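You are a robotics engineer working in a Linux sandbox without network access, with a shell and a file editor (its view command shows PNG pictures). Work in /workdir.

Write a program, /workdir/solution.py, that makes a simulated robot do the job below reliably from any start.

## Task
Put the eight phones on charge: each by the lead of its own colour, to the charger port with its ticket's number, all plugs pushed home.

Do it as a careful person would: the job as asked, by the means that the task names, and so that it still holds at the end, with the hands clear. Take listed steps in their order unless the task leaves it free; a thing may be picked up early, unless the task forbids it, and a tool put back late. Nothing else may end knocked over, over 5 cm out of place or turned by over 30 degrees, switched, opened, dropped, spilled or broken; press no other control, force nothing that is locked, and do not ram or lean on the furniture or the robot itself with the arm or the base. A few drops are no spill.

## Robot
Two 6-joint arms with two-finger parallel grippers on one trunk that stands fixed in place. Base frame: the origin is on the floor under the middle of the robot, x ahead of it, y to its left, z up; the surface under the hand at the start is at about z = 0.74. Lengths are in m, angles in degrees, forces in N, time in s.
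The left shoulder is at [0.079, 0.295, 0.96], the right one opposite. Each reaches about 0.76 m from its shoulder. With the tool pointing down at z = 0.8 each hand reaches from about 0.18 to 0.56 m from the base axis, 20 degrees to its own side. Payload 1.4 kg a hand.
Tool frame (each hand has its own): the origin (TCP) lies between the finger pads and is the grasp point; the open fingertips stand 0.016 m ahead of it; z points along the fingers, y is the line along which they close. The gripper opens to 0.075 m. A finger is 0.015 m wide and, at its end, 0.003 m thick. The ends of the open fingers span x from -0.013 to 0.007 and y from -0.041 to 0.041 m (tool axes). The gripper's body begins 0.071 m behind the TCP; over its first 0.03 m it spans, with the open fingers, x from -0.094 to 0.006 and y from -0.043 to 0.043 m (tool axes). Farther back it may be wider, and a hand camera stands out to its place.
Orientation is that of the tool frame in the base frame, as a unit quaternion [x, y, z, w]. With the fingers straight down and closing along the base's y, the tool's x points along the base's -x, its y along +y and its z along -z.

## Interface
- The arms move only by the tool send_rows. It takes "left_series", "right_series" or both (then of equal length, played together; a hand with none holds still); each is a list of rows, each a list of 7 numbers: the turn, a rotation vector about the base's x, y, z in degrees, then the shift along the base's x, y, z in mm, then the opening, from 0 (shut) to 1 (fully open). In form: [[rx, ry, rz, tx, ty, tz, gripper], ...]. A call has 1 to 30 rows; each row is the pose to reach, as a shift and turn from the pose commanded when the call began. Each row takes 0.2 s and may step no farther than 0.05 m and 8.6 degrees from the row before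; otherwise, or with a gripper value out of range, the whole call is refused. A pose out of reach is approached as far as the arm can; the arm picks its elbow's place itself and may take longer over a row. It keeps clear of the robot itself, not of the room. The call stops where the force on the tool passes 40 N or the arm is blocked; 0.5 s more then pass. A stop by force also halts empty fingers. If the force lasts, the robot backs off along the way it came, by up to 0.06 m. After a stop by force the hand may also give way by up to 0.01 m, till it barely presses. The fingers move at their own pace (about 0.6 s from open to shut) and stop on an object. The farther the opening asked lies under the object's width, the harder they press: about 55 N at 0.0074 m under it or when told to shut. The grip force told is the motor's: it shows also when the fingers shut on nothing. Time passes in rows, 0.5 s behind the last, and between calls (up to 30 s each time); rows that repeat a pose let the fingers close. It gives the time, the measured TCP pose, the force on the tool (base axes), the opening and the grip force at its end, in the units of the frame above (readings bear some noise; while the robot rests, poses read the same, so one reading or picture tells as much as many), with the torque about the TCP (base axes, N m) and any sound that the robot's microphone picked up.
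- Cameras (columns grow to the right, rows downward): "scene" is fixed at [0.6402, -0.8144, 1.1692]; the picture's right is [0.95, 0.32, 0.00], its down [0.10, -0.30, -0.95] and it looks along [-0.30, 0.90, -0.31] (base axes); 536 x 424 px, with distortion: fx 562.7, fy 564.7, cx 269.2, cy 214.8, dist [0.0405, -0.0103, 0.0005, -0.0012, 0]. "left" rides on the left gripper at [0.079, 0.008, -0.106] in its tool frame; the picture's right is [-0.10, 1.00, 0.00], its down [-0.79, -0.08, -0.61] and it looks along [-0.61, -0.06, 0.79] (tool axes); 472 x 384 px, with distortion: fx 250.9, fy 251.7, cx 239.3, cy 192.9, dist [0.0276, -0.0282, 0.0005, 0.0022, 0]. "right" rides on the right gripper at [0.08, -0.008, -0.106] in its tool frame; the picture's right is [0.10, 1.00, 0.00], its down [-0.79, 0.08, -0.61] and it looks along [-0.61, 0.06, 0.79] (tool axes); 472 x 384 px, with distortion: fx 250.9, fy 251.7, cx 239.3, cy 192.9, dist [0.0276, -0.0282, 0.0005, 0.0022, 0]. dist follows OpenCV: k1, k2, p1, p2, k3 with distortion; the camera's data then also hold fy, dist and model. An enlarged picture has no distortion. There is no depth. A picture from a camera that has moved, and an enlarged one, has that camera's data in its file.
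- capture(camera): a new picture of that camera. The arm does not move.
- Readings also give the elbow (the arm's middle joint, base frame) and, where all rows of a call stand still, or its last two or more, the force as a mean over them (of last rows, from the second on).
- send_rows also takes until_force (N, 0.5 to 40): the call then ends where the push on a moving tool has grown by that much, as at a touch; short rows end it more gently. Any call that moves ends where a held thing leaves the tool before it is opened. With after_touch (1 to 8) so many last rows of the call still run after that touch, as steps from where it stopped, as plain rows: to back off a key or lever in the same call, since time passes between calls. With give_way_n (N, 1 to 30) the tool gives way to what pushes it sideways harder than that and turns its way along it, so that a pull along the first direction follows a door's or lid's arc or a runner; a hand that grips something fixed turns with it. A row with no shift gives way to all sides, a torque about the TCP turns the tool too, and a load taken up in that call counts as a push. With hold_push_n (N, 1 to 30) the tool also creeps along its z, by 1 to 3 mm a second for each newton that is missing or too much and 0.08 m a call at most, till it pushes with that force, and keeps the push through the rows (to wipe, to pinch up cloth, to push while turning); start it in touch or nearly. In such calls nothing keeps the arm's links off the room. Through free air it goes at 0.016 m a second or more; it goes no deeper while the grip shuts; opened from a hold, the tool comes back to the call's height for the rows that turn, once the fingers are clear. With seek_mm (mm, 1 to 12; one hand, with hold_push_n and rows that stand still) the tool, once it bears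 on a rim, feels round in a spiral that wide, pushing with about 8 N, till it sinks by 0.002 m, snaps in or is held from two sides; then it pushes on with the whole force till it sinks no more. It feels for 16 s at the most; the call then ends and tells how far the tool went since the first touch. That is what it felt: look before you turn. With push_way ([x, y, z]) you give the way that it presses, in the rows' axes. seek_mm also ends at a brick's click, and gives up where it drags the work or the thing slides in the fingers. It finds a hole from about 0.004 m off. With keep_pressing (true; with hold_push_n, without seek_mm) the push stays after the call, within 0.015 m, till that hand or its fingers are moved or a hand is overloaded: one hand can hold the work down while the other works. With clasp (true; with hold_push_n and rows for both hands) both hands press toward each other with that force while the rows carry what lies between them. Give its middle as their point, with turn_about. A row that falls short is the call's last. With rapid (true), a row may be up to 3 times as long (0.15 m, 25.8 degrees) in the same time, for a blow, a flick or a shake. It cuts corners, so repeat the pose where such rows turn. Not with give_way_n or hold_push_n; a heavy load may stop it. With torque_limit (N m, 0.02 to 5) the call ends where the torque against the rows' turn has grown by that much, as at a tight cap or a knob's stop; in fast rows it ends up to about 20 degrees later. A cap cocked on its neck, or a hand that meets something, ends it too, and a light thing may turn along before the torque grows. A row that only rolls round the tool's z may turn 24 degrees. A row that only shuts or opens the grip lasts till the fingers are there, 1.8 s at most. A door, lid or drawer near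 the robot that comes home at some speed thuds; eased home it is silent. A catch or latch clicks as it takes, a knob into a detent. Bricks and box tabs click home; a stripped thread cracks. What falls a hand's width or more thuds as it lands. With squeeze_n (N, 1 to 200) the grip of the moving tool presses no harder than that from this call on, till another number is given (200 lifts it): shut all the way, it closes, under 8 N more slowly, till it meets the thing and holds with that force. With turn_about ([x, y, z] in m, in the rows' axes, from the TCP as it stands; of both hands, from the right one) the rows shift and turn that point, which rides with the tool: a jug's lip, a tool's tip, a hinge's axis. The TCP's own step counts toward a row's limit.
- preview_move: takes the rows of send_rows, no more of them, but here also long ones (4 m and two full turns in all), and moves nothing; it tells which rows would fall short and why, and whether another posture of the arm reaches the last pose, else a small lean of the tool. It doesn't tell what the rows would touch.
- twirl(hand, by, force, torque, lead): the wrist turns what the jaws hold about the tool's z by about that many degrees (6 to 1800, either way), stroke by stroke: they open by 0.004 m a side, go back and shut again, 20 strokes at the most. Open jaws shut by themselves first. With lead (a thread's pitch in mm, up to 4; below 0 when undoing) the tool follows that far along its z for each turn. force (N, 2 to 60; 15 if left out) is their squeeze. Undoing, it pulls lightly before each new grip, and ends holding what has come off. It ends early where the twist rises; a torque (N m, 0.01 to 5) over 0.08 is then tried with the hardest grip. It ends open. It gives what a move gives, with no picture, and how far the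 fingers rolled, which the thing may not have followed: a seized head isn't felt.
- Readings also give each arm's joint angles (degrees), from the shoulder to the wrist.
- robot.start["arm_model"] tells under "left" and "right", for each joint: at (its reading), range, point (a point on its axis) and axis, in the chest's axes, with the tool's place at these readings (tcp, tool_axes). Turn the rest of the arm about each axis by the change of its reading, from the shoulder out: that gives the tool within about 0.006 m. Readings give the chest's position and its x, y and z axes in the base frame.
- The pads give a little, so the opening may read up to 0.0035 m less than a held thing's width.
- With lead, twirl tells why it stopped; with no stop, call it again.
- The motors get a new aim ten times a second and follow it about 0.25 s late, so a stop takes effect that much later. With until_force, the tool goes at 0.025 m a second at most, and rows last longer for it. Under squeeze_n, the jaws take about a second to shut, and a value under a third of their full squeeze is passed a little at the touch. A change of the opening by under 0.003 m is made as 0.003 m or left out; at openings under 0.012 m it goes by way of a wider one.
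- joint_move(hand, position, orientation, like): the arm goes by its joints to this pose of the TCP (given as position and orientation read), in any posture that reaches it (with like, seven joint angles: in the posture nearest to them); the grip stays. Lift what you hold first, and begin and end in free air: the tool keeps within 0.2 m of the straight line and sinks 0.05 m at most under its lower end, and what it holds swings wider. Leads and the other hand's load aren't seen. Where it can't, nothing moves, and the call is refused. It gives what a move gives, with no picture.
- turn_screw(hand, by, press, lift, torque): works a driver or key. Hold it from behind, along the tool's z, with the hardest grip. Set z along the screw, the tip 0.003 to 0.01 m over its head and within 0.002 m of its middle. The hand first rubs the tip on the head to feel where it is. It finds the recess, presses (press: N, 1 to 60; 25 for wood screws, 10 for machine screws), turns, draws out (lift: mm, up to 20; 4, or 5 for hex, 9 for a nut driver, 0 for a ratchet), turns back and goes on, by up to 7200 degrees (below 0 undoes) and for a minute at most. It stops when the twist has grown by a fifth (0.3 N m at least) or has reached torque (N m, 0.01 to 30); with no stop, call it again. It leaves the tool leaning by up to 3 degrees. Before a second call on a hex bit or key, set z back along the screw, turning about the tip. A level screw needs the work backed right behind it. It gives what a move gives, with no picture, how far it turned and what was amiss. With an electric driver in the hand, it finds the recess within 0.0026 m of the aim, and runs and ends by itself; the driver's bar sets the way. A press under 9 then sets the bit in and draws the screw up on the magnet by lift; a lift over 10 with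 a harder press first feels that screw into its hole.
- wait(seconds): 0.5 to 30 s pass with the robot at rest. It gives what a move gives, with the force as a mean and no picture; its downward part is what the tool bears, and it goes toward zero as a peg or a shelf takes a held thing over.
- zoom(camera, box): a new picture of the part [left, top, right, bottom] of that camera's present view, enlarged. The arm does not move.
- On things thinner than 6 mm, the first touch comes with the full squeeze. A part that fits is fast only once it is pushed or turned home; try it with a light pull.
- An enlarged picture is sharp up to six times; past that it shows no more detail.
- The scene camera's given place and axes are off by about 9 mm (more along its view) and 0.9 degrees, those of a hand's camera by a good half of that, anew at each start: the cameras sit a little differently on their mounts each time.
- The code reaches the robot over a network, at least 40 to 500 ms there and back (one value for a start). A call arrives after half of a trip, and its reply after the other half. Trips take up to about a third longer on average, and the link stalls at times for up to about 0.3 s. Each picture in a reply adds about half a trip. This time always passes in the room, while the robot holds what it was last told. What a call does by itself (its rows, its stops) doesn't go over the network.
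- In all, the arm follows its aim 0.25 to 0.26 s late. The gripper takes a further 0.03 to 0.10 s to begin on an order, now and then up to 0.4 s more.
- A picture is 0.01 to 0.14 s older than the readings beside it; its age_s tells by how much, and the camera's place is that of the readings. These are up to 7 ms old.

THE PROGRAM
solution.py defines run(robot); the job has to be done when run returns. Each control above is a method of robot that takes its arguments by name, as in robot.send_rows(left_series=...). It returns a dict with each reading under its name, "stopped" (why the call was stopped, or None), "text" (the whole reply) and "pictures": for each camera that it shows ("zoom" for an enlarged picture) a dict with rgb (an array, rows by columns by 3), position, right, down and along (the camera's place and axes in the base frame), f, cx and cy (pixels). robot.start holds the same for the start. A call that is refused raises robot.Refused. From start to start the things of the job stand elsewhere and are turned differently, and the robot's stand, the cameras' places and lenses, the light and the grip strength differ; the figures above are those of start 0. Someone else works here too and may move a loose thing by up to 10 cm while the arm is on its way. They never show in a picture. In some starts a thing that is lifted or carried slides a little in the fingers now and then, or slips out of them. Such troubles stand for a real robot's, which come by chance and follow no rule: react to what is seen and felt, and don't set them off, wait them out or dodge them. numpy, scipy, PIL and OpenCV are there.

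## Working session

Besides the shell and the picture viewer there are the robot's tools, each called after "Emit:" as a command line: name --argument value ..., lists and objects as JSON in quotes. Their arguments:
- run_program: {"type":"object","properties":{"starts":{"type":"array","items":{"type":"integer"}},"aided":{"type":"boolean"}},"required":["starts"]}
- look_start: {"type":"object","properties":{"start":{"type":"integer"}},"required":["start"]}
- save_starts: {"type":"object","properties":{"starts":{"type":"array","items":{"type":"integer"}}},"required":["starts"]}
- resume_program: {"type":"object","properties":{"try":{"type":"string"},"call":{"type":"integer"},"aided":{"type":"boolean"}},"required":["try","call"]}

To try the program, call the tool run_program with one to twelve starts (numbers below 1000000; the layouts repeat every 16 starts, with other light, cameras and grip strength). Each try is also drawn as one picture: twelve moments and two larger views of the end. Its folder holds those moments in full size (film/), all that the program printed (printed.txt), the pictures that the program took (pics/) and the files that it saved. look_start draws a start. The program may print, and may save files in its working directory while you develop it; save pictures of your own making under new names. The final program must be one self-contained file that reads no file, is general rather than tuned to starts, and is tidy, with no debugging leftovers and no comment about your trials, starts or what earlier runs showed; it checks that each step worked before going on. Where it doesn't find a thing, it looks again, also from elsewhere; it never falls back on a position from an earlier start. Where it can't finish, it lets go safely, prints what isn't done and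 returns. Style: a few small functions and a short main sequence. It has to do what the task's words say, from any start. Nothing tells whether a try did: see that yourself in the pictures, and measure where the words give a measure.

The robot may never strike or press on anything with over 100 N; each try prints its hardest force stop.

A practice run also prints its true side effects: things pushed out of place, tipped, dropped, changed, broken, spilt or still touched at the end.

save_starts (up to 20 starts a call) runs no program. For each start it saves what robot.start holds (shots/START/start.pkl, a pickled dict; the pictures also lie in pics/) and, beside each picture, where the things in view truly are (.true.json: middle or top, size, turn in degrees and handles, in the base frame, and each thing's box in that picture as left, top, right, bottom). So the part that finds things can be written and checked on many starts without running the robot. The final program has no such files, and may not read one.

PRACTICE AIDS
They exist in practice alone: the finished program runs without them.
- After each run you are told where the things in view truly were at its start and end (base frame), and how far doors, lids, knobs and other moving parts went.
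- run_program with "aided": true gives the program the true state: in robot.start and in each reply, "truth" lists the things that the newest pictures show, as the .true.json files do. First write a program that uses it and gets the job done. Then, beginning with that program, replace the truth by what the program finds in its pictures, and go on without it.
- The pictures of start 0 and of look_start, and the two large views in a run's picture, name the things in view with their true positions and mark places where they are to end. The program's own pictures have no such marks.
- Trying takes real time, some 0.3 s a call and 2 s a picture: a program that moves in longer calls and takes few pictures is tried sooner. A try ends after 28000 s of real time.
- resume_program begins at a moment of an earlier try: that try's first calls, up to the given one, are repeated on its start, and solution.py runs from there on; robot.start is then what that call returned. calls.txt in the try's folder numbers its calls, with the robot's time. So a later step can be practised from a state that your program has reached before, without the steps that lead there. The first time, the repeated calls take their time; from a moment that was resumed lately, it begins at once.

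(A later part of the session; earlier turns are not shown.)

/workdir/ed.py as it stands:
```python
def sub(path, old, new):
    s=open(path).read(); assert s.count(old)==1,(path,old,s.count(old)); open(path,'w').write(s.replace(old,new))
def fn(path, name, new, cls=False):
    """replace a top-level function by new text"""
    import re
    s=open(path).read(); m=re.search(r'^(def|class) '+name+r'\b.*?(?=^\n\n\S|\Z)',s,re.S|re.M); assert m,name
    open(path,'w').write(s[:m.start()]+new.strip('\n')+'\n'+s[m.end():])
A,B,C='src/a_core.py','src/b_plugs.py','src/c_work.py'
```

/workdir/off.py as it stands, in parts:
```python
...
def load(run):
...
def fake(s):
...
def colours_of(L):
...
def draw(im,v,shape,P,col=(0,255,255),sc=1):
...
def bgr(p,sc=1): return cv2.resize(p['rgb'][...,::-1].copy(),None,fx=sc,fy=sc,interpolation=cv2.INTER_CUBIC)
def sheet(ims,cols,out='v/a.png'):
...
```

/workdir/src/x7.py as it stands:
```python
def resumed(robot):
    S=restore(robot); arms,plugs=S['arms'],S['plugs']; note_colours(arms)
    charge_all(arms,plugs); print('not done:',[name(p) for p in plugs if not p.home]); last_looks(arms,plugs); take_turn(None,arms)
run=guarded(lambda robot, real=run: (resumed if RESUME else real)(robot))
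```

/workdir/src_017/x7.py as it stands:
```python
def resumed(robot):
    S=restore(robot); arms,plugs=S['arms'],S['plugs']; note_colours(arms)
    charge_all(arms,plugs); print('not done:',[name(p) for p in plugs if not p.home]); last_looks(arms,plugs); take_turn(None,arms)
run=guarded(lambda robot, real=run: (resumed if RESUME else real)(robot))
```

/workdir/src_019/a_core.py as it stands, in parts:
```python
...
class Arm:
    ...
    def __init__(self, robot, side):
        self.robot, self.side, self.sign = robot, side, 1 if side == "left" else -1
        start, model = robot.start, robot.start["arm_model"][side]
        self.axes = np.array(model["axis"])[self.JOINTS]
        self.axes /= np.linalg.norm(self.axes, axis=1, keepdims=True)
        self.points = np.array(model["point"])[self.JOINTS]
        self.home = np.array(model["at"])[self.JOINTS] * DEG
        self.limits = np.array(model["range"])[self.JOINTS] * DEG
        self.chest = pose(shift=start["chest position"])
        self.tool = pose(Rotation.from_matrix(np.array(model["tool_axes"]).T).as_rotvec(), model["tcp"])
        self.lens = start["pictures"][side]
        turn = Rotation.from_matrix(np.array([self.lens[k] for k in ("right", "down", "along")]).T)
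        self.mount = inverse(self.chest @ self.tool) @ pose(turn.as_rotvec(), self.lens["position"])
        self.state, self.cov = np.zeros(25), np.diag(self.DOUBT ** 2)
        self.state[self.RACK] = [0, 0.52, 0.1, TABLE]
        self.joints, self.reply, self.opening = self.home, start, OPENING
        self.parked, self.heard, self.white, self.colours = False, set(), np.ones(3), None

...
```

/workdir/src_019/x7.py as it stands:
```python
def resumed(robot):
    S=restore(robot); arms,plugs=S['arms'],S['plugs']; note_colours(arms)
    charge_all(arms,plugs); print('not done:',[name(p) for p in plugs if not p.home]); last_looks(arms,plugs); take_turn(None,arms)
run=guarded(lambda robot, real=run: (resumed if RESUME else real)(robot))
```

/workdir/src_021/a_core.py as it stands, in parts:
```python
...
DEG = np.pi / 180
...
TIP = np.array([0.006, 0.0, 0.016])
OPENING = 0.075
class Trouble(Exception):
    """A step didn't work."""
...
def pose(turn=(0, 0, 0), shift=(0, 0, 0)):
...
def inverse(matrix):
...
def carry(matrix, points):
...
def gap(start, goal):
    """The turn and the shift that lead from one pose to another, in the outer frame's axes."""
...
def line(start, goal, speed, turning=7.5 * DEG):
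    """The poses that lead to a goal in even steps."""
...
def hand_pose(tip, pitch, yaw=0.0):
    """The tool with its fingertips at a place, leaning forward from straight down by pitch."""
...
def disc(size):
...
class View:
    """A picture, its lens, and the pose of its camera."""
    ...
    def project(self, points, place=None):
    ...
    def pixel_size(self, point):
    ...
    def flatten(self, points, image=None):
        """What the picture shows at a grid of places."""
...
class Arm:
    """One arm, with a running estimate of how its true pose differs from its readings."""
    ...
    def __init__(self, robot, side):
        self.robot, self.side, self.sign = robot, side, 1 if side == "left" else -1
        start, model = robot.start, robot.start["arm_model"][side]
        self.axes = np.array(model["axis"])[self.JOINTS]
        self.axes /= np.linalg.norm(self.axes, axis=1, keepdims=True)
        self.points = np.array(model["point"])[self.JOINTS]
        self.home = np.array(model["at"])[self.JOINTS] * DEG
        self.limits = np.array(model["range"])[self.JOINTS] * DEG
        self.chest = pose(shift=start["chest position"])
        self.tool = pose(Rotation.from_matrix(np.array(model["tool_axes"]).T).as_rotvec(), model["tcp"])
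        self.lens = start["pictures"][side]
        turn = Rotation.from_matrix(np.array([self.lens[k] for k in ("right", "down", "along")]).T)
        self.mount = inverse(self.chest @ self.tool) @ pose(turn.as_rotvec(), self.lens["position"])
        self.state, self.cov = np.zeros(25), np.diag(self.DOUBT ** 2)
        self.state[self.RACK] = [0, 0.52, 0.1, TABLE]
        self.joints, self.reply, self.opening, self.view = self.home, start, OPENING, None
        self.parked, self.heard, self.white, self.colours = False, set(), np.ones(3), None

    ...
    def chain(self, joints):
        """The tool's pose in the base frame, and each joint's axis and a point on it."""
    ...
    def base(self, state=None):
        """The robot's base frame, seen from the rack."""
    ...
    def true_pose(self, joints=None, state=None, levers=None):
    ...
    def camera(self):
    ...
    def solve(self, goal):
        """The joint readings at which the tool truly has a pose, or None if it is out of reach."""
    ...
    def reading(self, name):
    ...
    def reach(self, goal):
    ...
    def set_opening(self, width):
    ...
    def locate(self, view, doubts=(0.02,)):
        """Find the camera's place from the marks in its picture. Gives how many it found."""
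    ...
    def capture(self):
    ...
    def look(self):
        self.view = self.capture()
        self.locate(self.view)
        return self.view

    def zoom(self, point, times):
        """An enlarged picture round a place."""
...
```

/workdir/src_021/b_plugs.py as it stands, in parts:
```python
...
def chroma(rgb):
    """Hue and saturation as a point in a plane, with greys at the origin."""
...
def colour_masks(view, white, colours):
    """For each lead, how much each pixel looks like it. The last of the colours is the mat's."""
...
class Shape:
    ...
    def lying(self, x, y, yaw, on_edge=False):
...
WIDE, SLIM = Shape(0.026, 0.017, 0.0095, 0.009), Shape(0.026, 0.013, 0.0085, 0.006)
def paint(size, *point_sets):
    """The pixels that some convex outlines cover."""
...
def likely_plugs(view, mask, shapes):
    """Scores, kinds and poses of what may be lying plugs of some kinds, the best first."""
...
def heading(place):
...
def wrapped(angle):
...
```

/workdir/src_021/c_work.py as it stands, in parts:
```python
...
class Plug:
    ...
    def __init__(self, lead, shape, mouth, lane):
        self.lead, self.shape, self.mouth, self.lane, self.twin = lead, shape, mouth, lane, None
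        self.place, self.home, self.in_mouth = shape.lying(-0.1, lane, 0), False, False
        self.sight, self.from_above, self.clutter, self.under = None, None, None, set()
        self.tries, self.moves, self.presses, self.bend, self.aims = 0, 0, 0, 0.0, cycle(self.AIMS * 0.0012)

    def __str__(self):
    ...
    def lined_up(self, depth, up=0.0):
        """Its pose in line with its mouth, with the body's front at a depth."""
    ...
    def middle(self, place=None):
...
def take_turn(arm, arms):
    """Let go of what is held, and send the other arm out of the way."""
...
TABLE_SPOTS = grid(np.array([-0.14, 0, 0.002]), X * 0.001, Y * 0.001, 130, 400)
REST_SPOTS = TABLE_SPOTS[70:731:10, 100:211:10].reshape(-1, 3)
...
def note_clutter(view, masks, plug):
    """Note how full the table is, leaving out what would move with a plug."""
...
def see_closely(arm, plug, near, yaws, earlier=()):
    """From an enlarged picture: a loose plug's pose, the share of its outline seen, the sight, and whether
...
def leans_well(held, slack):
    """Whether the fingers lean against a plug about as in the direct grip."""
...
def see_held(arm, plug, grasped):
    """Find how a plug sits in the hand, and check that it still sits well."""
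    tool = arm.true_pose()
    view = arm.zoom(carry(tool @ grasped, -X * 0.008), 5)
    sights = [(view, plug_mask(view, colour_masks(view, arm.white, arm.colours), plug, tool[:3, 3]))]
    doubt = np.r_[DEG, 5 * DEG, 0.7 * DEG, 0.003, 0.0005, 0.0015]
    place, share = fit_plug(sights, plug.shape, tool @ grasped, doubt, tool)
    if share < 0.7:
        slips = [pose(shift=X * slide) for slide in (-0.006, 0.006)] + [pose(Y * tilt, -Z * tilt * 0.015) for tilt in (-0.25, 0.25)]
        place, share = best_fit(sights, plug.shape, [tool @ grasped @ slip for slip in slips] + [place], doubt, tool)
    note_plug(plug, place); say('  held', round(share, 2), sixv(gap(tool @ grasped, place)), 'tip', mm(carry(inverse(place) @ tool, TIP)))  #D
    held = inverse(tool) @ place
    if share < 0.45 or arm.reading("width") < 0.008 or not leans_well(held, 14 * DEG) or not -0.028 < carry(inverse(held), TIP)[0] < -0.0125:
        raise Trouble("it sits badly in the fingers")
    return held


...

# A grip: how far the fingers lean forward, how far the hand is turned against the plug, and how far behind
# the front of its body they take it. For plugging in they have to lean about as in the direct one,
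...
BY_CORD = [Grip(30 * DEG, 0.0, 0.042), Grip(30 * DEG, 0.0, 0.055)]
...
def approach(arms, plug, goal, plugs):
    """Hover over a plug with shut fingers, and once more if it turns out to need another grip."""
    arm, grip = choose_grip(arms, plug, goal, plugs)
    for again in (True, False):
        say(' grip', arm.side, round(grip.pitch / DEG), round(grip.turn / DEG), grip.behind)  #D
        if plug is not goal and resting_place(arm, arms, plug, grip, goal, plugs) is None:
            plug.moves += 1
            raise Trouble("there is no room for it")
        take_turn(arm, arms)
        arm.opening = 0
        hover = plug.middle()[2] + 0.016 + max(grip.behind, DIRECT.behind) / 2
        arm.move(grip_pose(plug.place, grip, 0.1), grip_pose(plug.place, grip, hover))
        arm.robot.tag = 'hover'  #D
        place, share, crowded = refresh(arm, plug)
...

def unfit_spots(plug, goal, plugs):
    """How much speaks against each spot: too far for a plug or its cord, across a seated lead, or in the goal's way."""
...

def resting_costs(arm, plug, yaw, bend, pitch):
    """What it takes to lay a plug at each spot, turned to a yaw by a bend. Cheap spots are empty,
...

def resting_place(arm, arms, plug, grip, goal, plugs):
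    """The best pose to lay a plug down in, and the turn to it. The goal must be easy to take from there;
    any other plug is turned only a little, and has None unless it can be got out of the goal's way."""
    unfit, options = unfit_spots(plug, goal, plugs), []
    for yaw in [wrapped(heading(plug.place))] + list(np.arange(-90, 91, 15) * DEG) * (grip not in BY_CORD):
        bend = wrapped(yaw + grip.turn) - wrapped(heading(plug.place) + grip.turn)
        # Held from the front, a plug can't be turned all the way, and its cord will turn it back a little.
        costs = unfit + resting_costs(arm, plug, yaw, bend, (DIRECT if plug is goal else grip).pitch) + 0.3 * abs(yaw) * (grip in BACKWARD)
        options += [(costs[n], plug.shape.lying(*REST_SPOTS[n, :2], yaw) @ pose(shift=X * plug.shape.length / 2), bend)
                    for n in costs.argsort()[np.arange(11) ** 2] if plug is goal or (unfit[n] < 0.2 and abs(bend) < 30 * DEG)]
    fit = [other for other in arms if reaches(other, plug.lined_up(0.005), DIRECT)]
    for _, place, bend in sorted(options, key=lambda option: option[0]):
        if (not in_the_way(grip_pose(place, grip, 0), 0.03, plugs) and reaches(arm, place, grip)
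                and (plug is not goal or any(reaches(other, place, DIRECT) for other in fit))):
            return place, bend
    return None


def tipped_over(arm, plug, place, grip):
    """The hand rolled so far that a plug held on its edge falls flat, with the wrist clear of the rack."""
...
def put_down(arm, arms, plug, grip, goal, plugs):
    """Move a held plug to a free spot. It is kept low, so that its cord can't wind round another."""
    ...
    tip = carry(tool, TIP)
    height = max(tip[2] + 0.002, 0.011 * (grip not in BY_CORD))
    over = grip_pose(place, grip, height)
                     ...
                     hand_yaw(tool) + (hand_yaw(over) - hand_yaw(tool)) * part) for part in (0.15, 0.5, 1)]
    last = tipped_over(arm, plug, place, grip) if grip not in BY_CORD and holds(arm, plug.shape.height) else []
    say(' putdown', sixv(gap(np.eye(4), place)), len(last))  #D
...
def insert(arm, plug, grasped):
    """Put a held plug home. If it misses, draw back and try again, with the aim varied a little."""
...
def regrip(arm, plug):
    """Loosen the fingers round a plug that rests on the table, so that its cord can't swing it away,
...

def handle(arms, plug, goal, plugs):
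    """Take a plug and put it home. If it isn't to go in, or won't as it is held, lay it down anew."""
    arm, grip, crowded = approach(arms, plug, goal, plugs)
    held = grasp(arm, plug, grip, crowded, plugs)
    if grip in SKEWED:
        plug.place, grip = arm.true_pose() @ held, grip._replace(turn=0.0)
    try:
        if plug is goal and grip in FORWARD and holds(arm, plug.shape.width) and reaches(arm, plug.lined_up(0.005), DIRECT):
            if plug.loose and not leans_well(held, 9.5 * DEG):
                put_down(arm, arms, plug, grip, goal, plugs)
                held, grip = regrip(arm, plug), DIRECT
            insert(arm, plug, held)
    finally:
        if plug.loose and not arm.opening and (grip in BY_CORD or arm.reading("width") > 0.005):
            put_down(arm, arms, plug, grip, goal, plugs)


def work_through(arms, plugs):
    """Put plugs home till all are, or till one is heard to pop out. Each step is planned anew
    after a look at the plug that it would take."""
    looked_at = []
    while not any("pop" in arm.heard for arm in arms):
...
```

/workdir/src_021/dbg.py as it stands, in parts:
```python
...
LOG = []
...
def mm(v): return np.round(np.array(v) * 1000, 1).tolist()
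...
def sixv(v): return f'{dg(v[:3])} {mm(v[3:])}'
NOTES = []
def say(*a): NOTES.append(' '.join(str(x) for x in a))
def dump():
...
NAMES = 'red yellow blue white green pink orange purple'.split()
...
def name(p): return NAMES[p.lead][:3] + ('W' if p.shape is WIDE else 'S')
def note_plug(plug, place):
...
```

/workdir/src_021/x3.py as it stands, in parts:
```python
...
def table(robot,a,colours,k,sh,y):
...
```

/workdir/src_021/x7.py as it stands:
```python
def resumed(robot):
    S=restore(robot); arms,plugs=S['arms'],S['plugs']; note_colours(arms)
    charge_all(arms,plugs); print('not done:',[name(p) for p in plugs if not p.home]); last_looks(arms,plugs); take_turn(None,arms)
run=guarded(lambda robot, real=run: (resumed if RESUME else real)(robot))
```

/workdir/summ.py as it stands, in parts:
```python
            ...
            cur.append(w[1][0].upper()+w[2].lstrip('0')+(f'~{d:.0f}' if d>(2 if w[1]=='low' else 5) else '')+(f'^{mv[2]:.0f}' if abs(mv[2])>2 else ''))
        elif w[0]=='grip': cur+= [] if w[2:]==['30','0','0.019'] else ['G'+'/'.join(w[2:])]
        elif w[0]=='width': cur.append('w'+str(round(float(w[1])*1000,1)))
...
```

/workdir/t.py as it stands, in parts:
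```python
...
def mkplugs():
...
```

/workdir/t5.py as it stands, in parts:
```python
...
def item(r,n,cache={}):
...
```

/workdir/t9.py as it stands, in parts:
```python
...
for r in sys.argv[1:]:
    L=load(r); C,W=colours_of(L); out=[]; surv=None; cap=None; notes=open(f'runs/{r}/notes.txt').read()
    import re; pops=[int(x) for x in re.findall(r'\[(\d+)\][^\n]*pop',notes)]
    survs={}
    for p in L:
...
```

```bash
cd /workdir; cat > t13.py <<'EOF'
from off import *
import glob,re,os
if not os.path.exists('/tmp/shut.pkl'):
  S=[]
  for d in sorted(glob.glob('runs/01[6789]_*')+glob.glob('runs/021_*')):
    r=d[5:]
    try: L=load(r); C,W=colours_of(L)
    except Exception: continue
    pops=[int(x) for x in re.findall(r'\[(\d+)\][^\n]*pop',open(d+'/notes.txt').read())]
    for p in L:
        if p['tag']=='shut' and 'lead' in p: S.append((r,p,C,W[p['side']],any(0<q-p['n']<25 for q in pops)))
  pickle.dump(S,open('/tmp/shut.pkl','wb'))
S=pickle.load(open('/tmp/shut.pkl','rb')); res=[]
for r,p,C,w,pop in S:
    v=View(p,p['place']); sh=WIDE if p['wide'] else SLIM; size=v.pixel_size(p['plug'][:3,3])
    body=paint(v.rgb.shape[:2],*[v.project(carry(p['plug'],q)) for q in (sh.body,sh.boot)])
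    tint=chroma(cv2.GaussianBlur(v.rgb,(0,0),1.5)/np.float32(w)); own=chroma(C[p['lead']])
    off_=np.linalg.norm(tint-np.clip(tint@own/(own@own),0,1.5)[...,None]*own,axis=2)
    a=cv2.morphologyEx(np.uint8(off_>0.3)*body,cv2.MORPH_OPEN,disc(int(0.002/size)|1)).sum()*size**2*1e6
    res.append((a,r,p['n'],NAMES[p['lead']][:3],pop))
res.sort(reverse=True); print(len(res)); print([(round(float(a)),r[1:3]+r[9:],n,c,'POP' if p else '') for a,r,n,c,p in res if a>1.5 or p])
sel=[(r,[n]) for a,r,n,c,p in res if a>4 or p][:24]
ims=[]
for r,(n,) in sel:
    p=[s[1] for s in S if s[0]==r and s[1]['n']==n][0]; im=bgr(p,0.5)[::-1,::-1].copy(); cv2.putText(im,f"{r[1:3]}/{r[9:]} {n}",(3,12),0,.45,(0,255,255)); ims.append(im)
sheet(ims,8)
EOF
python3 t13.py
```

```text
521
[(215, '1949', 453, 'gre', ''), (147, '1955', 667, 'blu', ''), (136, '1623', 471, 'whi', ''), (111, '1733', 377, 'pur', ''), (101, '1733', 913, 'gre', ''), (99, '1623', 131, 'gre', ''), (95, '1620', 540, 'ora', ''), (87, '1943', 532, 'blu', ''), (86, '1739', 844, 'pin', ''), (85, '1631', 164, 'gre', ''), (82, '1623', 558, 'blu', ''), (80, '1631', 486, 'pur', ''), (79, '1618', 478, 'pur', ''), (79, '1617', 692, 'blu', ''), (78, '1943', 269, 'pur', ''), (77, '1618', 540, 'blu', ''), (75, '1954', 394, 'red', ''), (74, '1954', 425, 'blu', ''), (72, '1948', 245, 'pur', ''), (71, '1617', 134, 'yel', ''), (71, '1942', 580, 'red', ''), (71, '1951', 517, 'yel', ''), (68, '1616', 443, 'yel', ''), (64, '1942', 243, 'pur', 'POP'), (61, '2164', 553, 'blu', 'POP'), (55, '1957', 503, 'blu', ''), (49, '1616', 290, 'red', ''), (49, '1739', 590, 'blu', ''), (47, '1951', 564, 'blu', ''), (46, '1625', 571, 'blu', ''), (44, '1733', 443, 'ora', ''), (44, '1616', 533, 'gre', ''), (43, '1955', 460, 'red', 'POP'), (34, '1739', 1146, 'whi',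 ''), (29, '2165', 694, 'blu', 'POP'), (28, '1620', 454, 'pur', 'POP'), (24, '1619', 133, 'yel', ''), (21, '1625', 392, 'gre', ''), (14, '1942', 311, 'ora', ''), (11, '1741', 921, 'gre', ''), (9, '1957', 472, 'gre', ''), (8, '1616', 591, 'pur', 'POP'), (8, '1617', 269, 'ora', ''), (8, '1620', 620, 'blu', ''), (7, '2173', 538, 'gre', ''), (6, '2158', 354, 'red', ''), (0, '1741', 394, 'pin', 'POP'), (0, '1625', 1499, 'yel', 'POP'), (0, '1617', 366, 'yel', 'POP')]
```

View /workdir/v/a.png

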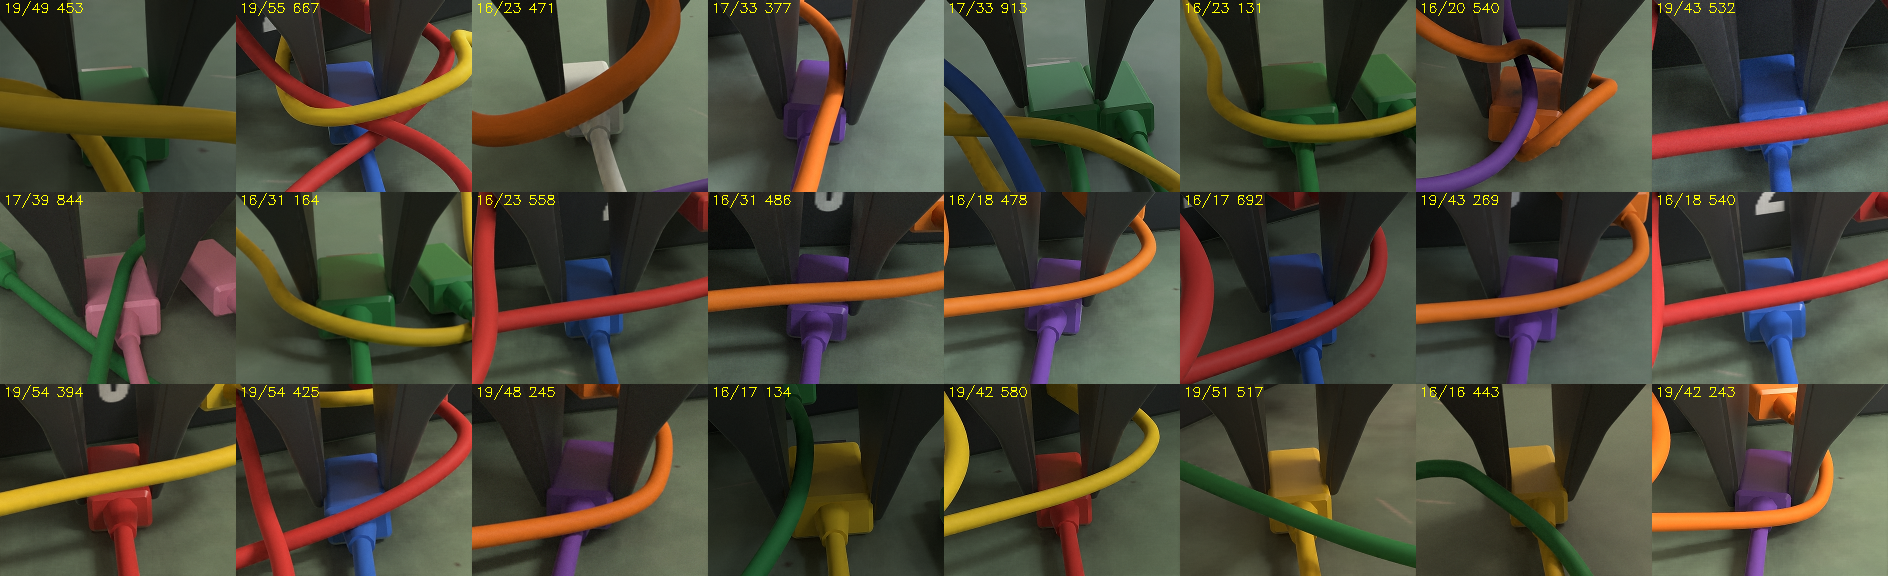

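```bash
cd /workdir; cat > /tmp/e4.py <<'EOF'
from ed import *
import re
s=open(C).read()
a=s.index('# A grip: how far'); b=s.index('def unfit_spots')
new='''# A grip: how far the fingers lean forward, how far the hand is turned against the plug, and where the pads
# are from the middle of its body. Only the first three forward grips can plug it in; the others serve to
# lay it where it can be taken so.
Grip = namedtuple("Grip", "pitch turn behind aside", defaults=(0.0, 0.0, 0.0))
FORWARD = [Grip(pitch * DEG, behind=behind) for pitch, behind in ((30, 0.0015), (21, 0.0025), (12, 0.004), (0, 0.0))]
SKEWED = [grip._replace(turn=turn * DEG) for turn in (18, -18, 33, -33) for grip in FORWARD[2:]]
BACKWARD = [Grip(pitch * DEG, np.pi) for pitch in (0, 15, 30)]


def by_cord(grip):
    return np.hypot(grip.behind, grip.aside) > 0.02


def footing(place):
    """An upright frame on the table under the middle of a plug."""
    return pose(Z * heading(place), carry(place, -X * WIDE.length / 2) * [1, 1, 0])


def grip_pose(place, grip, height):
    """The hand over a plug, with its fingertips at a height."""
    return footing(place) @ pose(Z * grip.turn, [-grip.behind, grip.aside, height]) @ hand_pose(-X * 0.0045, grip.pitch)


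def underside(plug):
    return max(plug.middle()[2] - np.abs(plug.place[2, 1:3]) @ [plug.shape.width, plug.shape.height] / 2, 0.0)


def reaches(arm, place, grip):
    """Whether an arm can take or lay a plug there, with its camera off the rack and off the robot."""
    if abs(wrapped(heading(place) + grip.turn)) > (105 if grip.pitch > 19 * DEG else 155) * DEG:
        return False
    joints = arm.solve(grip_pose(place, grip, 0))
    return (joints is not None and (arm.chain(joints)[0] @ arm.mount)[0, 3] > 0.2
            and arm.solve(grip_pose(place, grip, 0.1)) is not None)


def plugging_grips(arm, plug):
    """The grips in which an arm can put a plug home. Now and then only the best one will do."""
    return [grip for grip in FORWARD[:1 if plug.tries % 4 == 3 else 3]
            if arm.solve(grip_pose(plug.lined_up(0.005), grip, plug.mouth[2])) is not None]


def opening_for(plug, grip, crowded):
    return 0.016 if by_cord(grip) else plug.shape.width + (0.007 if crowded else 0.012) + 0.018 * abs(np.sin(grip.turn))


def in_the_way(tool, opening, plugs):
    """How many points of the rack and of seated plugs lie where the open fingers would be."""
    edges = [np.array([x, 0, z]) + np.outer(np.arange(-66, 67), Y * 0.005) for x, z in ((0, 0.038), (0.044, 0.064))]
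    seated = [carry(plug.place, np.vstack([plug.shape.body, plug.shape.boot])) for plug in plugs if plug.home]
    ahead, aside, up = (TIP - carry(inverse(tool), np.vstack(edges + seated))).T
    front = np.interp(up, [0, 0.043, 0.065], [0.01, 0.043, 0.09])
    return np.sum((up > -0.002) & (ahead > -0.002) & (ahead < front) & (np.abs(aside) < opening / 2 + 0.005 + 0.12 * up))


def room(plug, points, others):
    """How far some points on the table are from the other leads of some plugs, be they lying or hanging."""
    view, masks = plug.from_above
    size = view.pixel_size(plug.middle())
    busy = np.uint8(masks[[other.lead for other in others if other.lead != plug.lead]].max(0, initial=0) > 0.5)
    for end in (plug, plug.twin):
        tongue, boot = view.project(carry(end.place, np.outer([0.003, -0.025], X))).astype(int)
        cv2.line(busy, tongue, boot, 0, int((end.shape.width + 0.004) / size))
    free = size * cv2.distanceTransform(1 - cv2.morphologyEx(busy, cv2.MORPH_OPEN, disc(3)), cv2.DIST_L2, 3)
    return view.flatten(np.reshape(points, (1, -1, 3)) + np.outer([0, 0.02], Z)[:, None], np.minimum(free, 1)).min(0)


def cord_grips(plug):
    """Grips along a plug's cord, which is followed from the boot on in the picture from above."""
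    view, masks = plug.from_above
    mask = cv2.GaussianBlur(masks[plug.lead], (0, 0), 1.5)
    point, turn, grips = np.array([-0.022, 0, 0.002]), 0.0, []
    for _ in range(9):
        turns = turn + np.linspace(-0.6, 0.6, 25)
        rays = point - np.c_[np.cos(turns), np.sin(turns), 0 * turns][:, None] * np.arange(2, 17, 2)[:, None] * 0.001
        seen = view.flatten(carry(footing(plug.place), rays), mask)
        best = (seen.mean(1) - 0.1 * np.abs(turns - turn)).argmax()
        if seen[best].mean() < 0.2:
            break
        point, turn = rays[best, 3], turns[best]
        if seen[best, 3] > 0.4:
            grips.append(Grip(0.0, turn, -point[0], point[1]))
    return grips


def drawback(arm, plug, grip, plugs):
    """How much speaks against a grip. Among the cords of seated plugs, which would be pulled out if
    they were caught, a plug is first drawn into the open by its own cord."""
    seated = [other for other in plugs if not other.loose]
    tool = grip_pose(plug.place, grip, 0.0 if by_cord(grip) else underside(plug))
    blocked = in_the_way(tool, opening_for(plug, grip, True), plugs)
    if by_cord(grip):
        pads, ahead = carry(footing(plug.place) @ pose(Z * grip.turn, [-grip.behind, grip.aside, 0]), np.outer([0, 0.008], X))
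        return blocked + 0.2 + 20 * (max(0.024 - room(plug, ahead, seated)[0], 0) + max(0.012 - room(plug, pads, plugs)[0], 0))
    hemmed = plug.missed or (plug.drags < 2 and room(plug, plug.middle(), seated)[0] < 0.022)
    return blocked + 0.4 * hemmed + 0.1 * (grip._replace(turn=0.0) not in plugging_grips(arm, plug) or grip in BACKWARD)


def choose_grip(arms, plug, goal, plugs):
    """The best arm and grip to take a plug as it lies. Steeper fingers suit one that stands on its nose,
    and reach farther back with one that is to be drawn away."""
    side = carry(inverse(arms[0].base()), (plug.place[:3, 3] + plug.mouth) / 2)[1]
    arms = sorted(arms, key=lambda arm: (not plugging_grips(arm, plug), -arm.sign * side))
    if plug.in_mouth:
        return arms[0], FORWARD[0]
    wanted = 33 * DEG + np.arcsin(plug.place[2, 0]) if plug is goal else 11 * DEG
    grips = sorted(FORWARD, key=lambda grip: abs(grip.pitch - wanted))
    grips += [grip for grip in SKEWED if abs(wrapped(heading(plug.place) + grip.turn)) < abs(heading(plug.place))]
    grips += BACKWARD + cord_grips(plug) * (plug.drags < 3)
    options = [(arm, grip) for grip, arm in product(grips, arms) if reaches(arm, plug.place, grip)]
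    if not options:
        raise Trouble("it lies out of reach")
    return min(options, key=lambda option: drawback(option[0], plug, option[1], plugs))


def refresh(arm, plug):
    """See from close by how a loose plug lies now. Gives its pose, the share seen and whether it is crowded."""
    arm.look()
    if plug.in_mouth:
        return plug.place, 1.0, True
    yaws = heading(plug.place) + np.r_[-20:21:5, 170:191:10] * DEG
    place, share, _, crowded = see_closely(arm, plug, plug.place, yaws, [plug.sight])
    return place, share, crowded


def approach(arms, plug, goal, plugs):
    """Hover over a plug with shut fingers, and once more if it turns out to need another grip."""
    arm, grip = choose_grip(arms, plug, goal, plugs)
    for again in (True, False):
        say(' grip', arm.side, round(grip.pitch / DEG), round(grip.turn / DEG), round(grip.behind * 1000), 'room', plug.loose and mm(room(plug, plug.middle(), [p for p in plugs if not p.loose])[0].item()))  #D
        if plug is not goal and resting_place(arm, arms, plug, grip, goal, plugs) is None:
            plug.moves += 1
            raise Trouble("there is no room for it")
        take_turn(arm, arms)
        arm.opening = 0
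        arm.move(*[grip_pose(plug.place, grip, height) for height in (0.1, plug.middle()[2] + 0.0255)])
        if by_cord(grip):
            return arm, grip, False
        arm.robot.tag = 'hover'  #D
        place, share, crowded = refresh(arm, plug)
        if share < 0.38:
            raise Trouble("it has moved")
        plug.place = place
        better = choose_grip(arms, plug, goal, plugs)
        if not again or better == (arm, grip):
            return arm, grip, crowded
        arm, grip = better


def shut_on(arm, plug, grip, height):
    """Shut the fingers round a plug at a height, and give its pose in the hand. Skewed fingers turn it their way."""
    arm.move(grip_pose(plug.place, grip, height), speed=0.008, rest=2)
    say('  down', sixv(gap(grip_pose(plug.place, grip, height), arm.true_pose())), mm(height))  #D
    arm.set_opening(0)
    say('  width', arm.reading("width"), arm.reading("grip_force"))  #D
    held = inverse(arm.true_pose()) @ plug.place
    return pose(Y * np.arctan2(-held[2, 0], held[0, 0]), held[:3, 3] * [1, 0, 1])


def grasp_cord(arm, plug, grip):
    arm.move(grip_pose(plug.place, grip, 0.012), speed=0.012)
    arm.set_opening(opening_for(plug, grip, False))
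    arm.robot.tag = 'cord'  #D
    arm.look()
    shut_on(arm, plug, grip, -0.0005)
    if not 0.0005 < arm.reading("width") < 0.009:
        raise Trouble("its cord was missed")


def snagged(arm, plug, held):
    """Whether a cord of another hue shows across a plug that was just taken."""
    place = arm.true_pose() @ held
    view = arm.zoom(plug.middle(place), 5)
    size, own = view.pixel_size(place[:3, 3]), chroma(arm.colours[plug.lead])
    tint = chroma(cv2.GaussianBlur(view.rgb, (0, 0), 1.5) / arm.white)
    foreign = np.linalg.norm(tint - np.clip(tint @ own / (own @ own), 0, 1.5)[..., None] * own, axis=2) > 0.3
    inside = paint(foreign.shape, *[view.project(carry(place, part)) for part in (plug.shape.body, plug.shape.boot)])
    area = cv2.morphologyEx(inside * foreign, cv2.MORPH_OPEN, disc(int(0.002 / size) | 1)).sum() * size ** 2
    note_plug(plug, place); say('  snag', round(area * 1e6))  #D
    return area > 12e-6


def grasp(arm, plug, grip, crowded, plugs):
    """Take a plug, and nothing with it, and give its pose in the hand.

    The fingers come down shut and open just over it, so that cords in the air are kept out from between them."""
    def over():
        return grip_pose(plug.place, grip, carry(plug.place, plug.shape.body)[:, 2].max() + 0.004)
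    tight = in_the_way(grip_pose(plug.place, grip, underside(plug)), opening_for(plug, grip, False), plugs) > 0
    crowded = tight or crowded != (plug.tries % 3 == 2)
    arm.move(over(), speed=0.012)
    arm.set_opening(opening_for(plug, grip, crowded))
    arm.robot.tag = 'low'  #D
    place, share, _ = refresh(arm, plug)
    if share > 0.6 and place[:3, 0] @ plug.place[:3, 0] > 0 and np.linalg.norm(gap(plug.place, place)[3:]) > 0.002:
        plug.place = place
        arm.move(over(), speed=0.008)
    height = underside(plug) + (0.0035 if crowded and plug.loose else 0.0008)
    held = shut_on(arm, plug, grip, height)
    if arm.reading("width") < 0.0004 and plug.loose and height > 0.002:
        arm.set_opening(opening_for(plug, grip, False))
        held = shut_on(arm, plug, grip, 0.0008)
    arm.robot.tag = 'snag'  #D
    if arm.reading("width") < 0.0066 or (plug.loose and plug.tries < 9 and snagged(arm, plug, held)):
        raise Trouble("it wasn't taken cleanly")
    return held


def holds(arm, width):
    return abs(arm.reading("width") + 0.0013 - width) < 0.0014


def fits(plug, held):
    """Whether a plug can go in as it is held, with the fingers clear of the rack and the hand of the table."""
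    return (7 * DEG < np.arcsin(held[2, 0]) < 47 * DEG and -0.028 < carry(inverse(held), TIP)[0] < -0.0125
            and not in_the_way(plug.lined_up(-0.002) @ inverse(held), plug.shape.width, []))


'''
open(C,'w').write(s[:a]+new+s[b:])
s=open(C).read(); s=re.sub(r'def leans_well.*?\n\n\n','',s,flags=re.S,count=1); s=re.sub(r'def regrip.*?\n\n\n','',s,flags=re.S,count=1); open(C,'w').write(s)
sub(C,'''or not leans_well(held, 14 * DEG) or not -0.028 < carry(inverse(held), TIP)[0] < -0.0125:''','''or not fits(plug, held):''')
sub(C,'''        self.tries, self.moves, self.presses, self.bend, self.aims = 0, 0, 0, 0.0, cycle(self.AIMS * 0.0012)
''','''        self.tries, self.moves, self.drags, self.presses = 0, 0, 0, 0
        self.missed, self.bend, self.aims = False, 0.0, cycle(self.AIMS * 0.0012)
''')
sub(A,'''        self.view = self.capture()
        self.locate(self.view)
        return self.view
''','''        view = self.capture()
        self.locate(view)
        return view
''')
sub(A,"self.joints, self.reply, self.opening, self.view = self.home, start, OPENING, None","self.joints, self.reply, self.opening = self.home, start, OPENING")
fn(C,'resting_costs','''
def resting_costs(arm, plug, grip, yaw, bend, pitch):
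    """What it takes to lay a plug at each spot, turned to a yaw by a bend. Cheap spots are empty, near,
    easy on its cord, and far enough ahead for the fingers now, and for fingers with a lean later on."""
    start = plug.middle()
    paths = start[:2] + (REST_SPOTS[:, None, :2] - start[:2]) * np.array([[0.35], [0.7], [1], [1]]) - TABLE_SPOTS[0, 0, :2]
    clutter = cv2.remap(plug.clutter, np.float32(paths * 1000), None, cv2.INTER_LINEAR).mean(1)
    arc = 0.1 * np.array([np.sinc(bend / np.pi) - 1, np.sin(bend / 2) * np.sinc(bend / np.pi / 2), 0])
    easy = carry(pose(Z * heading(plug.place), plug.place[:3, 3]), arc - X * (0.038 + 0.03 * by_cord(grip))) + carry(pose(Z * yaw), X * 0.025)
    cameras = [carry(grip_pose(pose(Z * yaw) @ pose(shift=X * 0.013), each, 0), arm.mount[:3, 3]) for each in (grip, Grip(pitch))]
    cramped = carry(inverse(arm.base()), REST_SPOTS)[:, 0] + min(camera[0] for camera in cameras) < 0.207
    opened = 20 * DEG * np.sign(start[1] - plug.twin.middle()[1])
    # Held from the front, a plug can't be turned all the way, and its cord will turn it back a little.
    turned = (0.03 + 0.3 * (grip in BACKWARD)) * abs(yaw - opened * (grip not in BACKWARD))
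    return (clutter + np.linalg.norm((REST_SPOTS - easy)[:, :2], axis=1) + cramped
            + turned + 0.015 * bend ** 2 + 0.1 * (bend * plug.bend > 1))
''')
fn(C,'resting_place','''
def resting_place(arm, arms, plug, grip, goal, plugs):
    """The best pose to lay a plug down in, and the turn to it. The goal must be easy to take from there;
    any other plug is turned only a little, and has None unless it can be got out of the goal's way."""
    unfit, options = unfit_spots(plug, goal, plugs), []
    hemmed = 10 * np.maximum(0.034 - room(plug, REST_SPOTS, [other for other in plugs if not other.loose]), 0)
    later = [(other, each) for other in arms for each in plugging_grips(other, plug)]
    pitch = min([each.pitch for _, each in later], default=0.0) if plug is goal else 0.0
    for yaw in [heading(plug.place)] + list(np.arange(-90, 91, 15) * DEG) * (not by_cord(grip)):
        bend = wrapped(yaw + grip.turn) - wrapped(heading(plug.place) + grip.turn)
        costs = unfit + hemmed + resting_costs(arm, plug, grip, yaw, bend, pitch)
        options += [(costs[n], plug.shape.lying(*REST_SPOTS[n, :2], yaw) @ pose(shift=X * plug.shape.length / 2), bend)
                    for n in costs.argsort()[np.arange(11) ** 2] if plug is goal or (unfit[n] < 0.2 and abs(bend) < 30 * DEG)]
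    for _, place, bend in sorted(options, key=lambda option: option[0]):
        if (not in_the_way(grip_pose(place, grip, 0), 0.03, plugs) and reaches(arm, place, grip)
                and (plug is not goal or by_cord(grip) or any(reaches(other, place, each) for other, each in later))):
            return place, bend
    return None
''')
sub(C,"0.011 * (grip not in BY_CORD))","0.011 * (not by_cord(grip)))")
sub(C,"if grip not in BY_CORD and holds(arm, plug.shape.height)","if not by_cord(grip) and holds(arm, plug.shape.height)")
fn(C,'handle','''
def handle(arms, plug, goal, plugs):
    """Take a plug and put it home. If it isn't to go in, or won't as it is held, lay it down anew."""
    arm, grip, crowded = approach(arms, plug, goal, plugs)
    plug.missed, plug.drags = not by_cord(grip), (plug.drags + 1) * by_cord(grip)
    if by_cord(grip):
        grasp_cord(arm, plug, grip)
        put_down(arm, arms, plug, grip, goal, plugs)
        return
    held = grasp(arm, plug, grip, crowded, plugs)
    plug.missed = False
    if grip in SKEWED:
        plug.place, grip = arm.true_pose() @ held, grip._replace(turn=0.0)
    try:
        if (plug is goal and holds(arm, plug.shape.width) and fits(plug, held) and (plug.tries % 4 < 3 or grip is FORWARD[0])
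                and arm.solve(plug.lined_up(0.005) @ inverse(held)) is not None):
            insert(arm, plug, held)
    finally:
        if plug.loose and arm.reading("width") > 0.005:
            put_down(arm, arms, plug, grip, goal, plugs)
''')
EOF
python3 /tmp/e4.py; grep -n "DIRECT\|BY_CORD\|leans_well" src/c_work.py
cat > t11.py <<'EOF'
# exercise handle() on logged pictures with a mock arm
from off import *
from t import mkplugs
import off,time,re
ims=[]
for r in sys.argv[1:]:
  L=load(r); C,W=colours_of(L); rb=fake(int(r[9:])); rb.t=0; arms=[Arm(rb,s) for s in ('left','right')]; plugs=mkplugs()
  for a in arms:
    a.state=[p for p in L if p['side']==a.side][-1]['state']; a.white=W[a.side]; a.colours=C
  LOG.append({})
  def move(self,*goals,speed=0,rest=0):
    for g in goals: self.joints=self.reach(g)
  Arm.move=move; Arm.set_opening=lambda s,w:setattr(s,'opening',w); Arm.let_go=lambda s:None; Arm.look=lambda s:None
  Arm.reading=lambda s,n: np.array(0.002 if s.robot.tag=='cord' else cur.shape.width-0.0013)
  off.see_held=lambda a,p,g:g; Arm.zoom=lambda s,*k: vs
  def push(a,p,h,s): p.home=True; say('pushed'); return True
  off.push=push
  homes={}; H=set(); 
  for l in open(f'runs/{r}/notes.txt'):
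    w=l.split()
    if not w: continue
    if w[0]=='==': homes[int(w[2])]=set(H)
    if w[0]=='PLUG': c=w[1][:3]+w[2][0].upper()
    if w[0]=='BACK': c=w[1]
    if w[0]=='push' and w[-1]=='True': H.add(c)
  survs={}; out=[]; seen=set()
  for p in L:
    if p['tag']=='table' and 'lead' in p: survs[p['lead'],p['wide']]=p
    if p['tag']=='hover' and p.get('box') and 'lead' in p and (p['lead'],p['wide']) in survs and p['n']<720:
        s=survs[p['lead'],p['wide']]
        if s['n'] in seen: continue
        seen.add(s['n']); vs=View(s,s['place']); ms=colour_masks(vs,W[s['side']],C)
        cur=[q for q in plugs if q.lead==p['lead'] and (q.shape is WIDE)==p['wide']][0]
        H=homes[max(k for k in homes if k<p['n'])]
        for q in plugs:
            q.home=name(q) in H and q is not cur; q.drags=0; q.missed=False
            if q.home: q.place=q.lined_up(0)
        if cur.twin.loose:
            f=[f for f in likely_plugs(vs,ms[cur.lead],[WIDE,SLIM]) if f[1] is cur.twin.shape]
            if f: cur.twin.place=f[0][2]
        P0=cur.place=p['plug']; cur.from_above=(vs,ms); note_clutter(vs,ms,cur); G=cord_grips(cur)
        off.see_closely=lambda a,pl,near,yaws,earlier=():(near,0.9,None,False)
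        NOTES.clear(); t=time.time(); rb.tag=''
        try: handle(arms,cur,cur,plugs)
        except Trouble as e: say('T',e)
        g=[n for n in NOTES if n.split()[0]=='grip'][-1].split()
        if g[2:5]!=['30','0','2'] or 'pushed' not in NOTES:
            out.append(f"{s['n']}{name(cur)} {'/'.join(g[2:5])} r{g[-1]}"+('!' if 'pushed' in NOTES else '')+''.join(n for n in NOTES if n[0]=='T'))
            if int(g[4])>10 or float(g[-1])<22:
                im=bgr(s); draw(im,vs,cur.shape,P0,(255,255,0)); draw(im,vs,cur.shape,cur.place,(255,0,255))
                for q in G: cv2.circle(im,vs.project(carry(footing(P0),[-q.behind,q.aside,0.002])).astype(int),5 if round(q.behind*1000)==int(g[4]) else 1,(255,255,255),1)
                im=im[::-1,::-1][:300,60:412].copy(); cv2.putText(im,f"{r[9:]} {s['n']} r{g[-1]}",(3,290),0,.45,(0,255,255)); ims.append(cv2.resize(im,None,fx=.77,fy=.77,interpolation=cv2.INTER_AREA))
  print(r,' | '.join(out))
sheet(ims[:28],7)
EOF
python3 t11.py 021_start73 021_start71 021_start58 021_start64 021_start65 021_start70
```

```text
021_start73 207purS 0/-32/58 r5.2 | 238greW 0/57/41 r18.3 | 253redW 0/0/0 r76.9 | 276redW 0/0/0 r42.2 | 315redS 12/0/4 r112.5! | 336redS 21/0/2 r85.9! | 408whiW 0/-3/86 r20.6 | 438pinS 0/0/54 r9.7 | 528greW 0/17/30 r13.1 | 589whiS 0/-6/86 r14.6 | 620bluS 0/0/62 r9.9
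021_start71 107redW 0/0/38 r12.2 | 545pinS 0/3/38 r4.8 | 597whiS 0/0/38 r0.6 | 632purS 0/3/94 r13.0 | 678bluS 0/0/78 r9.6
021_start58 172oraW 0/6/30 r13.5 | 203pinS 0/0/46 r20.2 | 264purS 0/0/62 r9.3 | 344redW 0/-6/78 r17.6 | 466whiS 0/-3/30 r20.5 | 498redS 0/-6/78 r9.9 | 533bluS 0/-6/30 r16.0
021_start64 168oraW 0/0/30 r12.4 | 199pinS 0/0/30 r21.5 | 260purS 0/-3/70 r9.7 | 449greW 0/3/30 r21.2 | 512whiS 0/-3/46 r16.4 | 543bluS 0/-3/30 r7.3 | 599yelW 0/180/0 r5.4 | 621yelW 12/0/4 r35.6! | 642yelW 12/0/4 r32.9! | 658yelW 12/0/4 r33.2! | 674yelW 12/0/4 r34.1! | 690yelW 12/-18/4 r34.2! | 706yelW 12/0/4 r32.3!
021_start65 168oraW 0/-3/78 r13.8 | 267redW 0/0/38 r11.3 | 393greW 0/3/94 r20.5 | 438greW 0/3/70 r3.8 | 456greW 30/0/2 r12.5T it wasn't taken cleanly | 488greS 0/23/58 r0.0 | 509whiS 0/-3/94 r10.9 | 545purS 0/0/54 r1.9 | 579greS 0/-9/93 r0.0 | 602greS 0/-11/76 r11.1 | 665bluS 0/3/86 r8.5 | 683bluS 0/3/78 r14.5
021_start70 154purW 0/6/30 r20.4 | 374redS 0/-11/86 r8.4 | 409bluS 0/-3/86 r9.9 | 477purS 0/0/30 r17.6 | 508whiS 0/-6/30 r10.4
```

View /workdir/v/a.png

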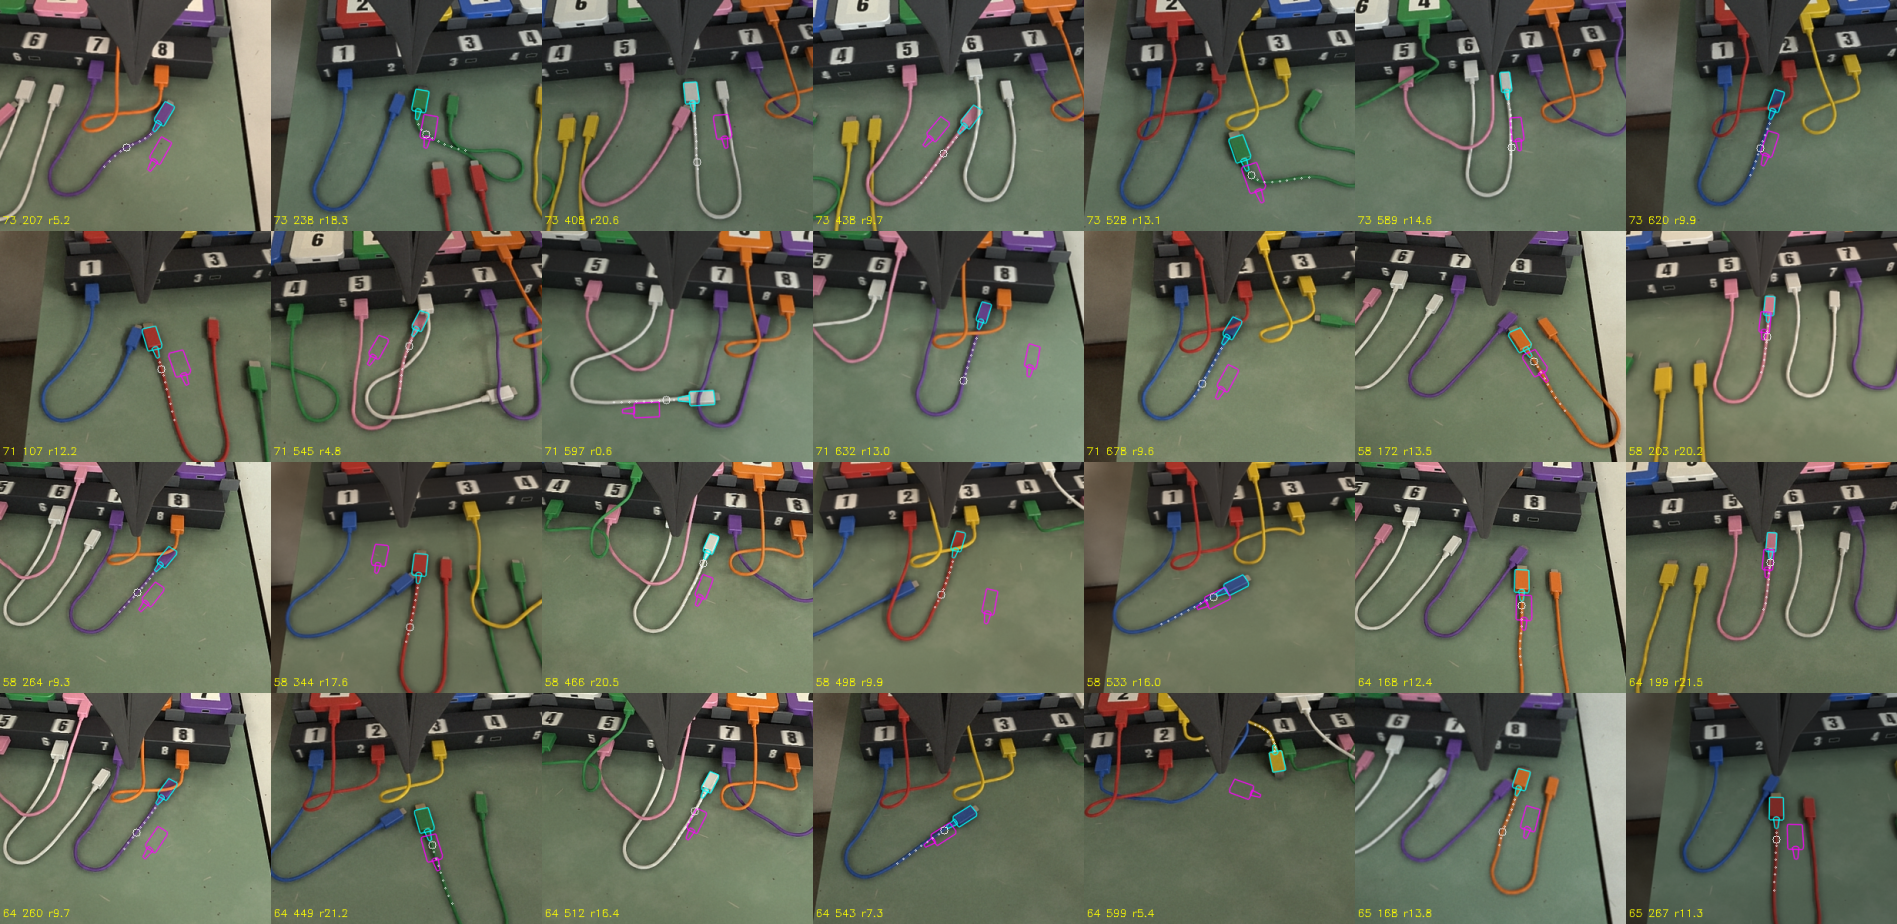

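```bash
cd /workdir; cat > /tmp/e5.py <<'EOF'
from ed import *
sub(C,"room(plug, plug.middle(), seated)[0] < 0.022)","room(plug, plug.middle(), seated)[0] < 0.016)")
sub(C,"        return blocked + 0.2 + 20 * (max(0.024 - room(plug, ahead, seated)[0], 0) + max(0.012 - room(plug, pads, plugs)[0], 0))\n",
"        lacking = max(0.023 - room(plug, ahead, seated)[0], 0) + max(0.012 - room(plug, pads, plugs)[0], 0)\n        return blocked + 0.18 + abs(grip.behind) + 20 * lacking\n")
sub(C,'''    return (clutter + np.linalg.norm((REST_SPOTS - easy)[:, :2], axis=1) + cramped
            + turned''','''    ahead, aside, _ = carry(inverse(footing(plug.place)), REST_SPOTS).T
    pushed = 5 * np.maximum(ahead + np.abs(aside), 0) * by_cord(grip)
    return (clutter + np.linalg.norm((REST_SPOTS - easy)[:, :2], axis=1) + cramped + pushed
            + turned''')
sub(C,"grip is FORWARD[0])","grip == FORWARD[0])")
EOF
python3 /tmp/e5.py; python3 t11.py 021_start73 021_start71 021_start58 021_start64 021_start65 021_start70 >/dev/null; ./mk.sh src/x7.py; cp -r src src_022
python3 - <<'EOF'
from ed import *
sub('summ.py',"elif w[0]=='grip': cur+= [] if w[2:]==['30','0','0.019'] else ['G'+'/'.join(w[2:])]","elif w[0]=='grip': cur+= [] if w[2:5] in(['30','0','0.019'],['30','0','2']) else ['G'+'/'.join(w[2:5])+('r'+w[6].split('.')[0] if len(w)>6 and int(w[4])>10 else '')]\n        elif w[0]=='snag': cur+=['SNAG'+w[1]]*(int(w[1])>5)")
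EOF
```

```text
(no output)
```

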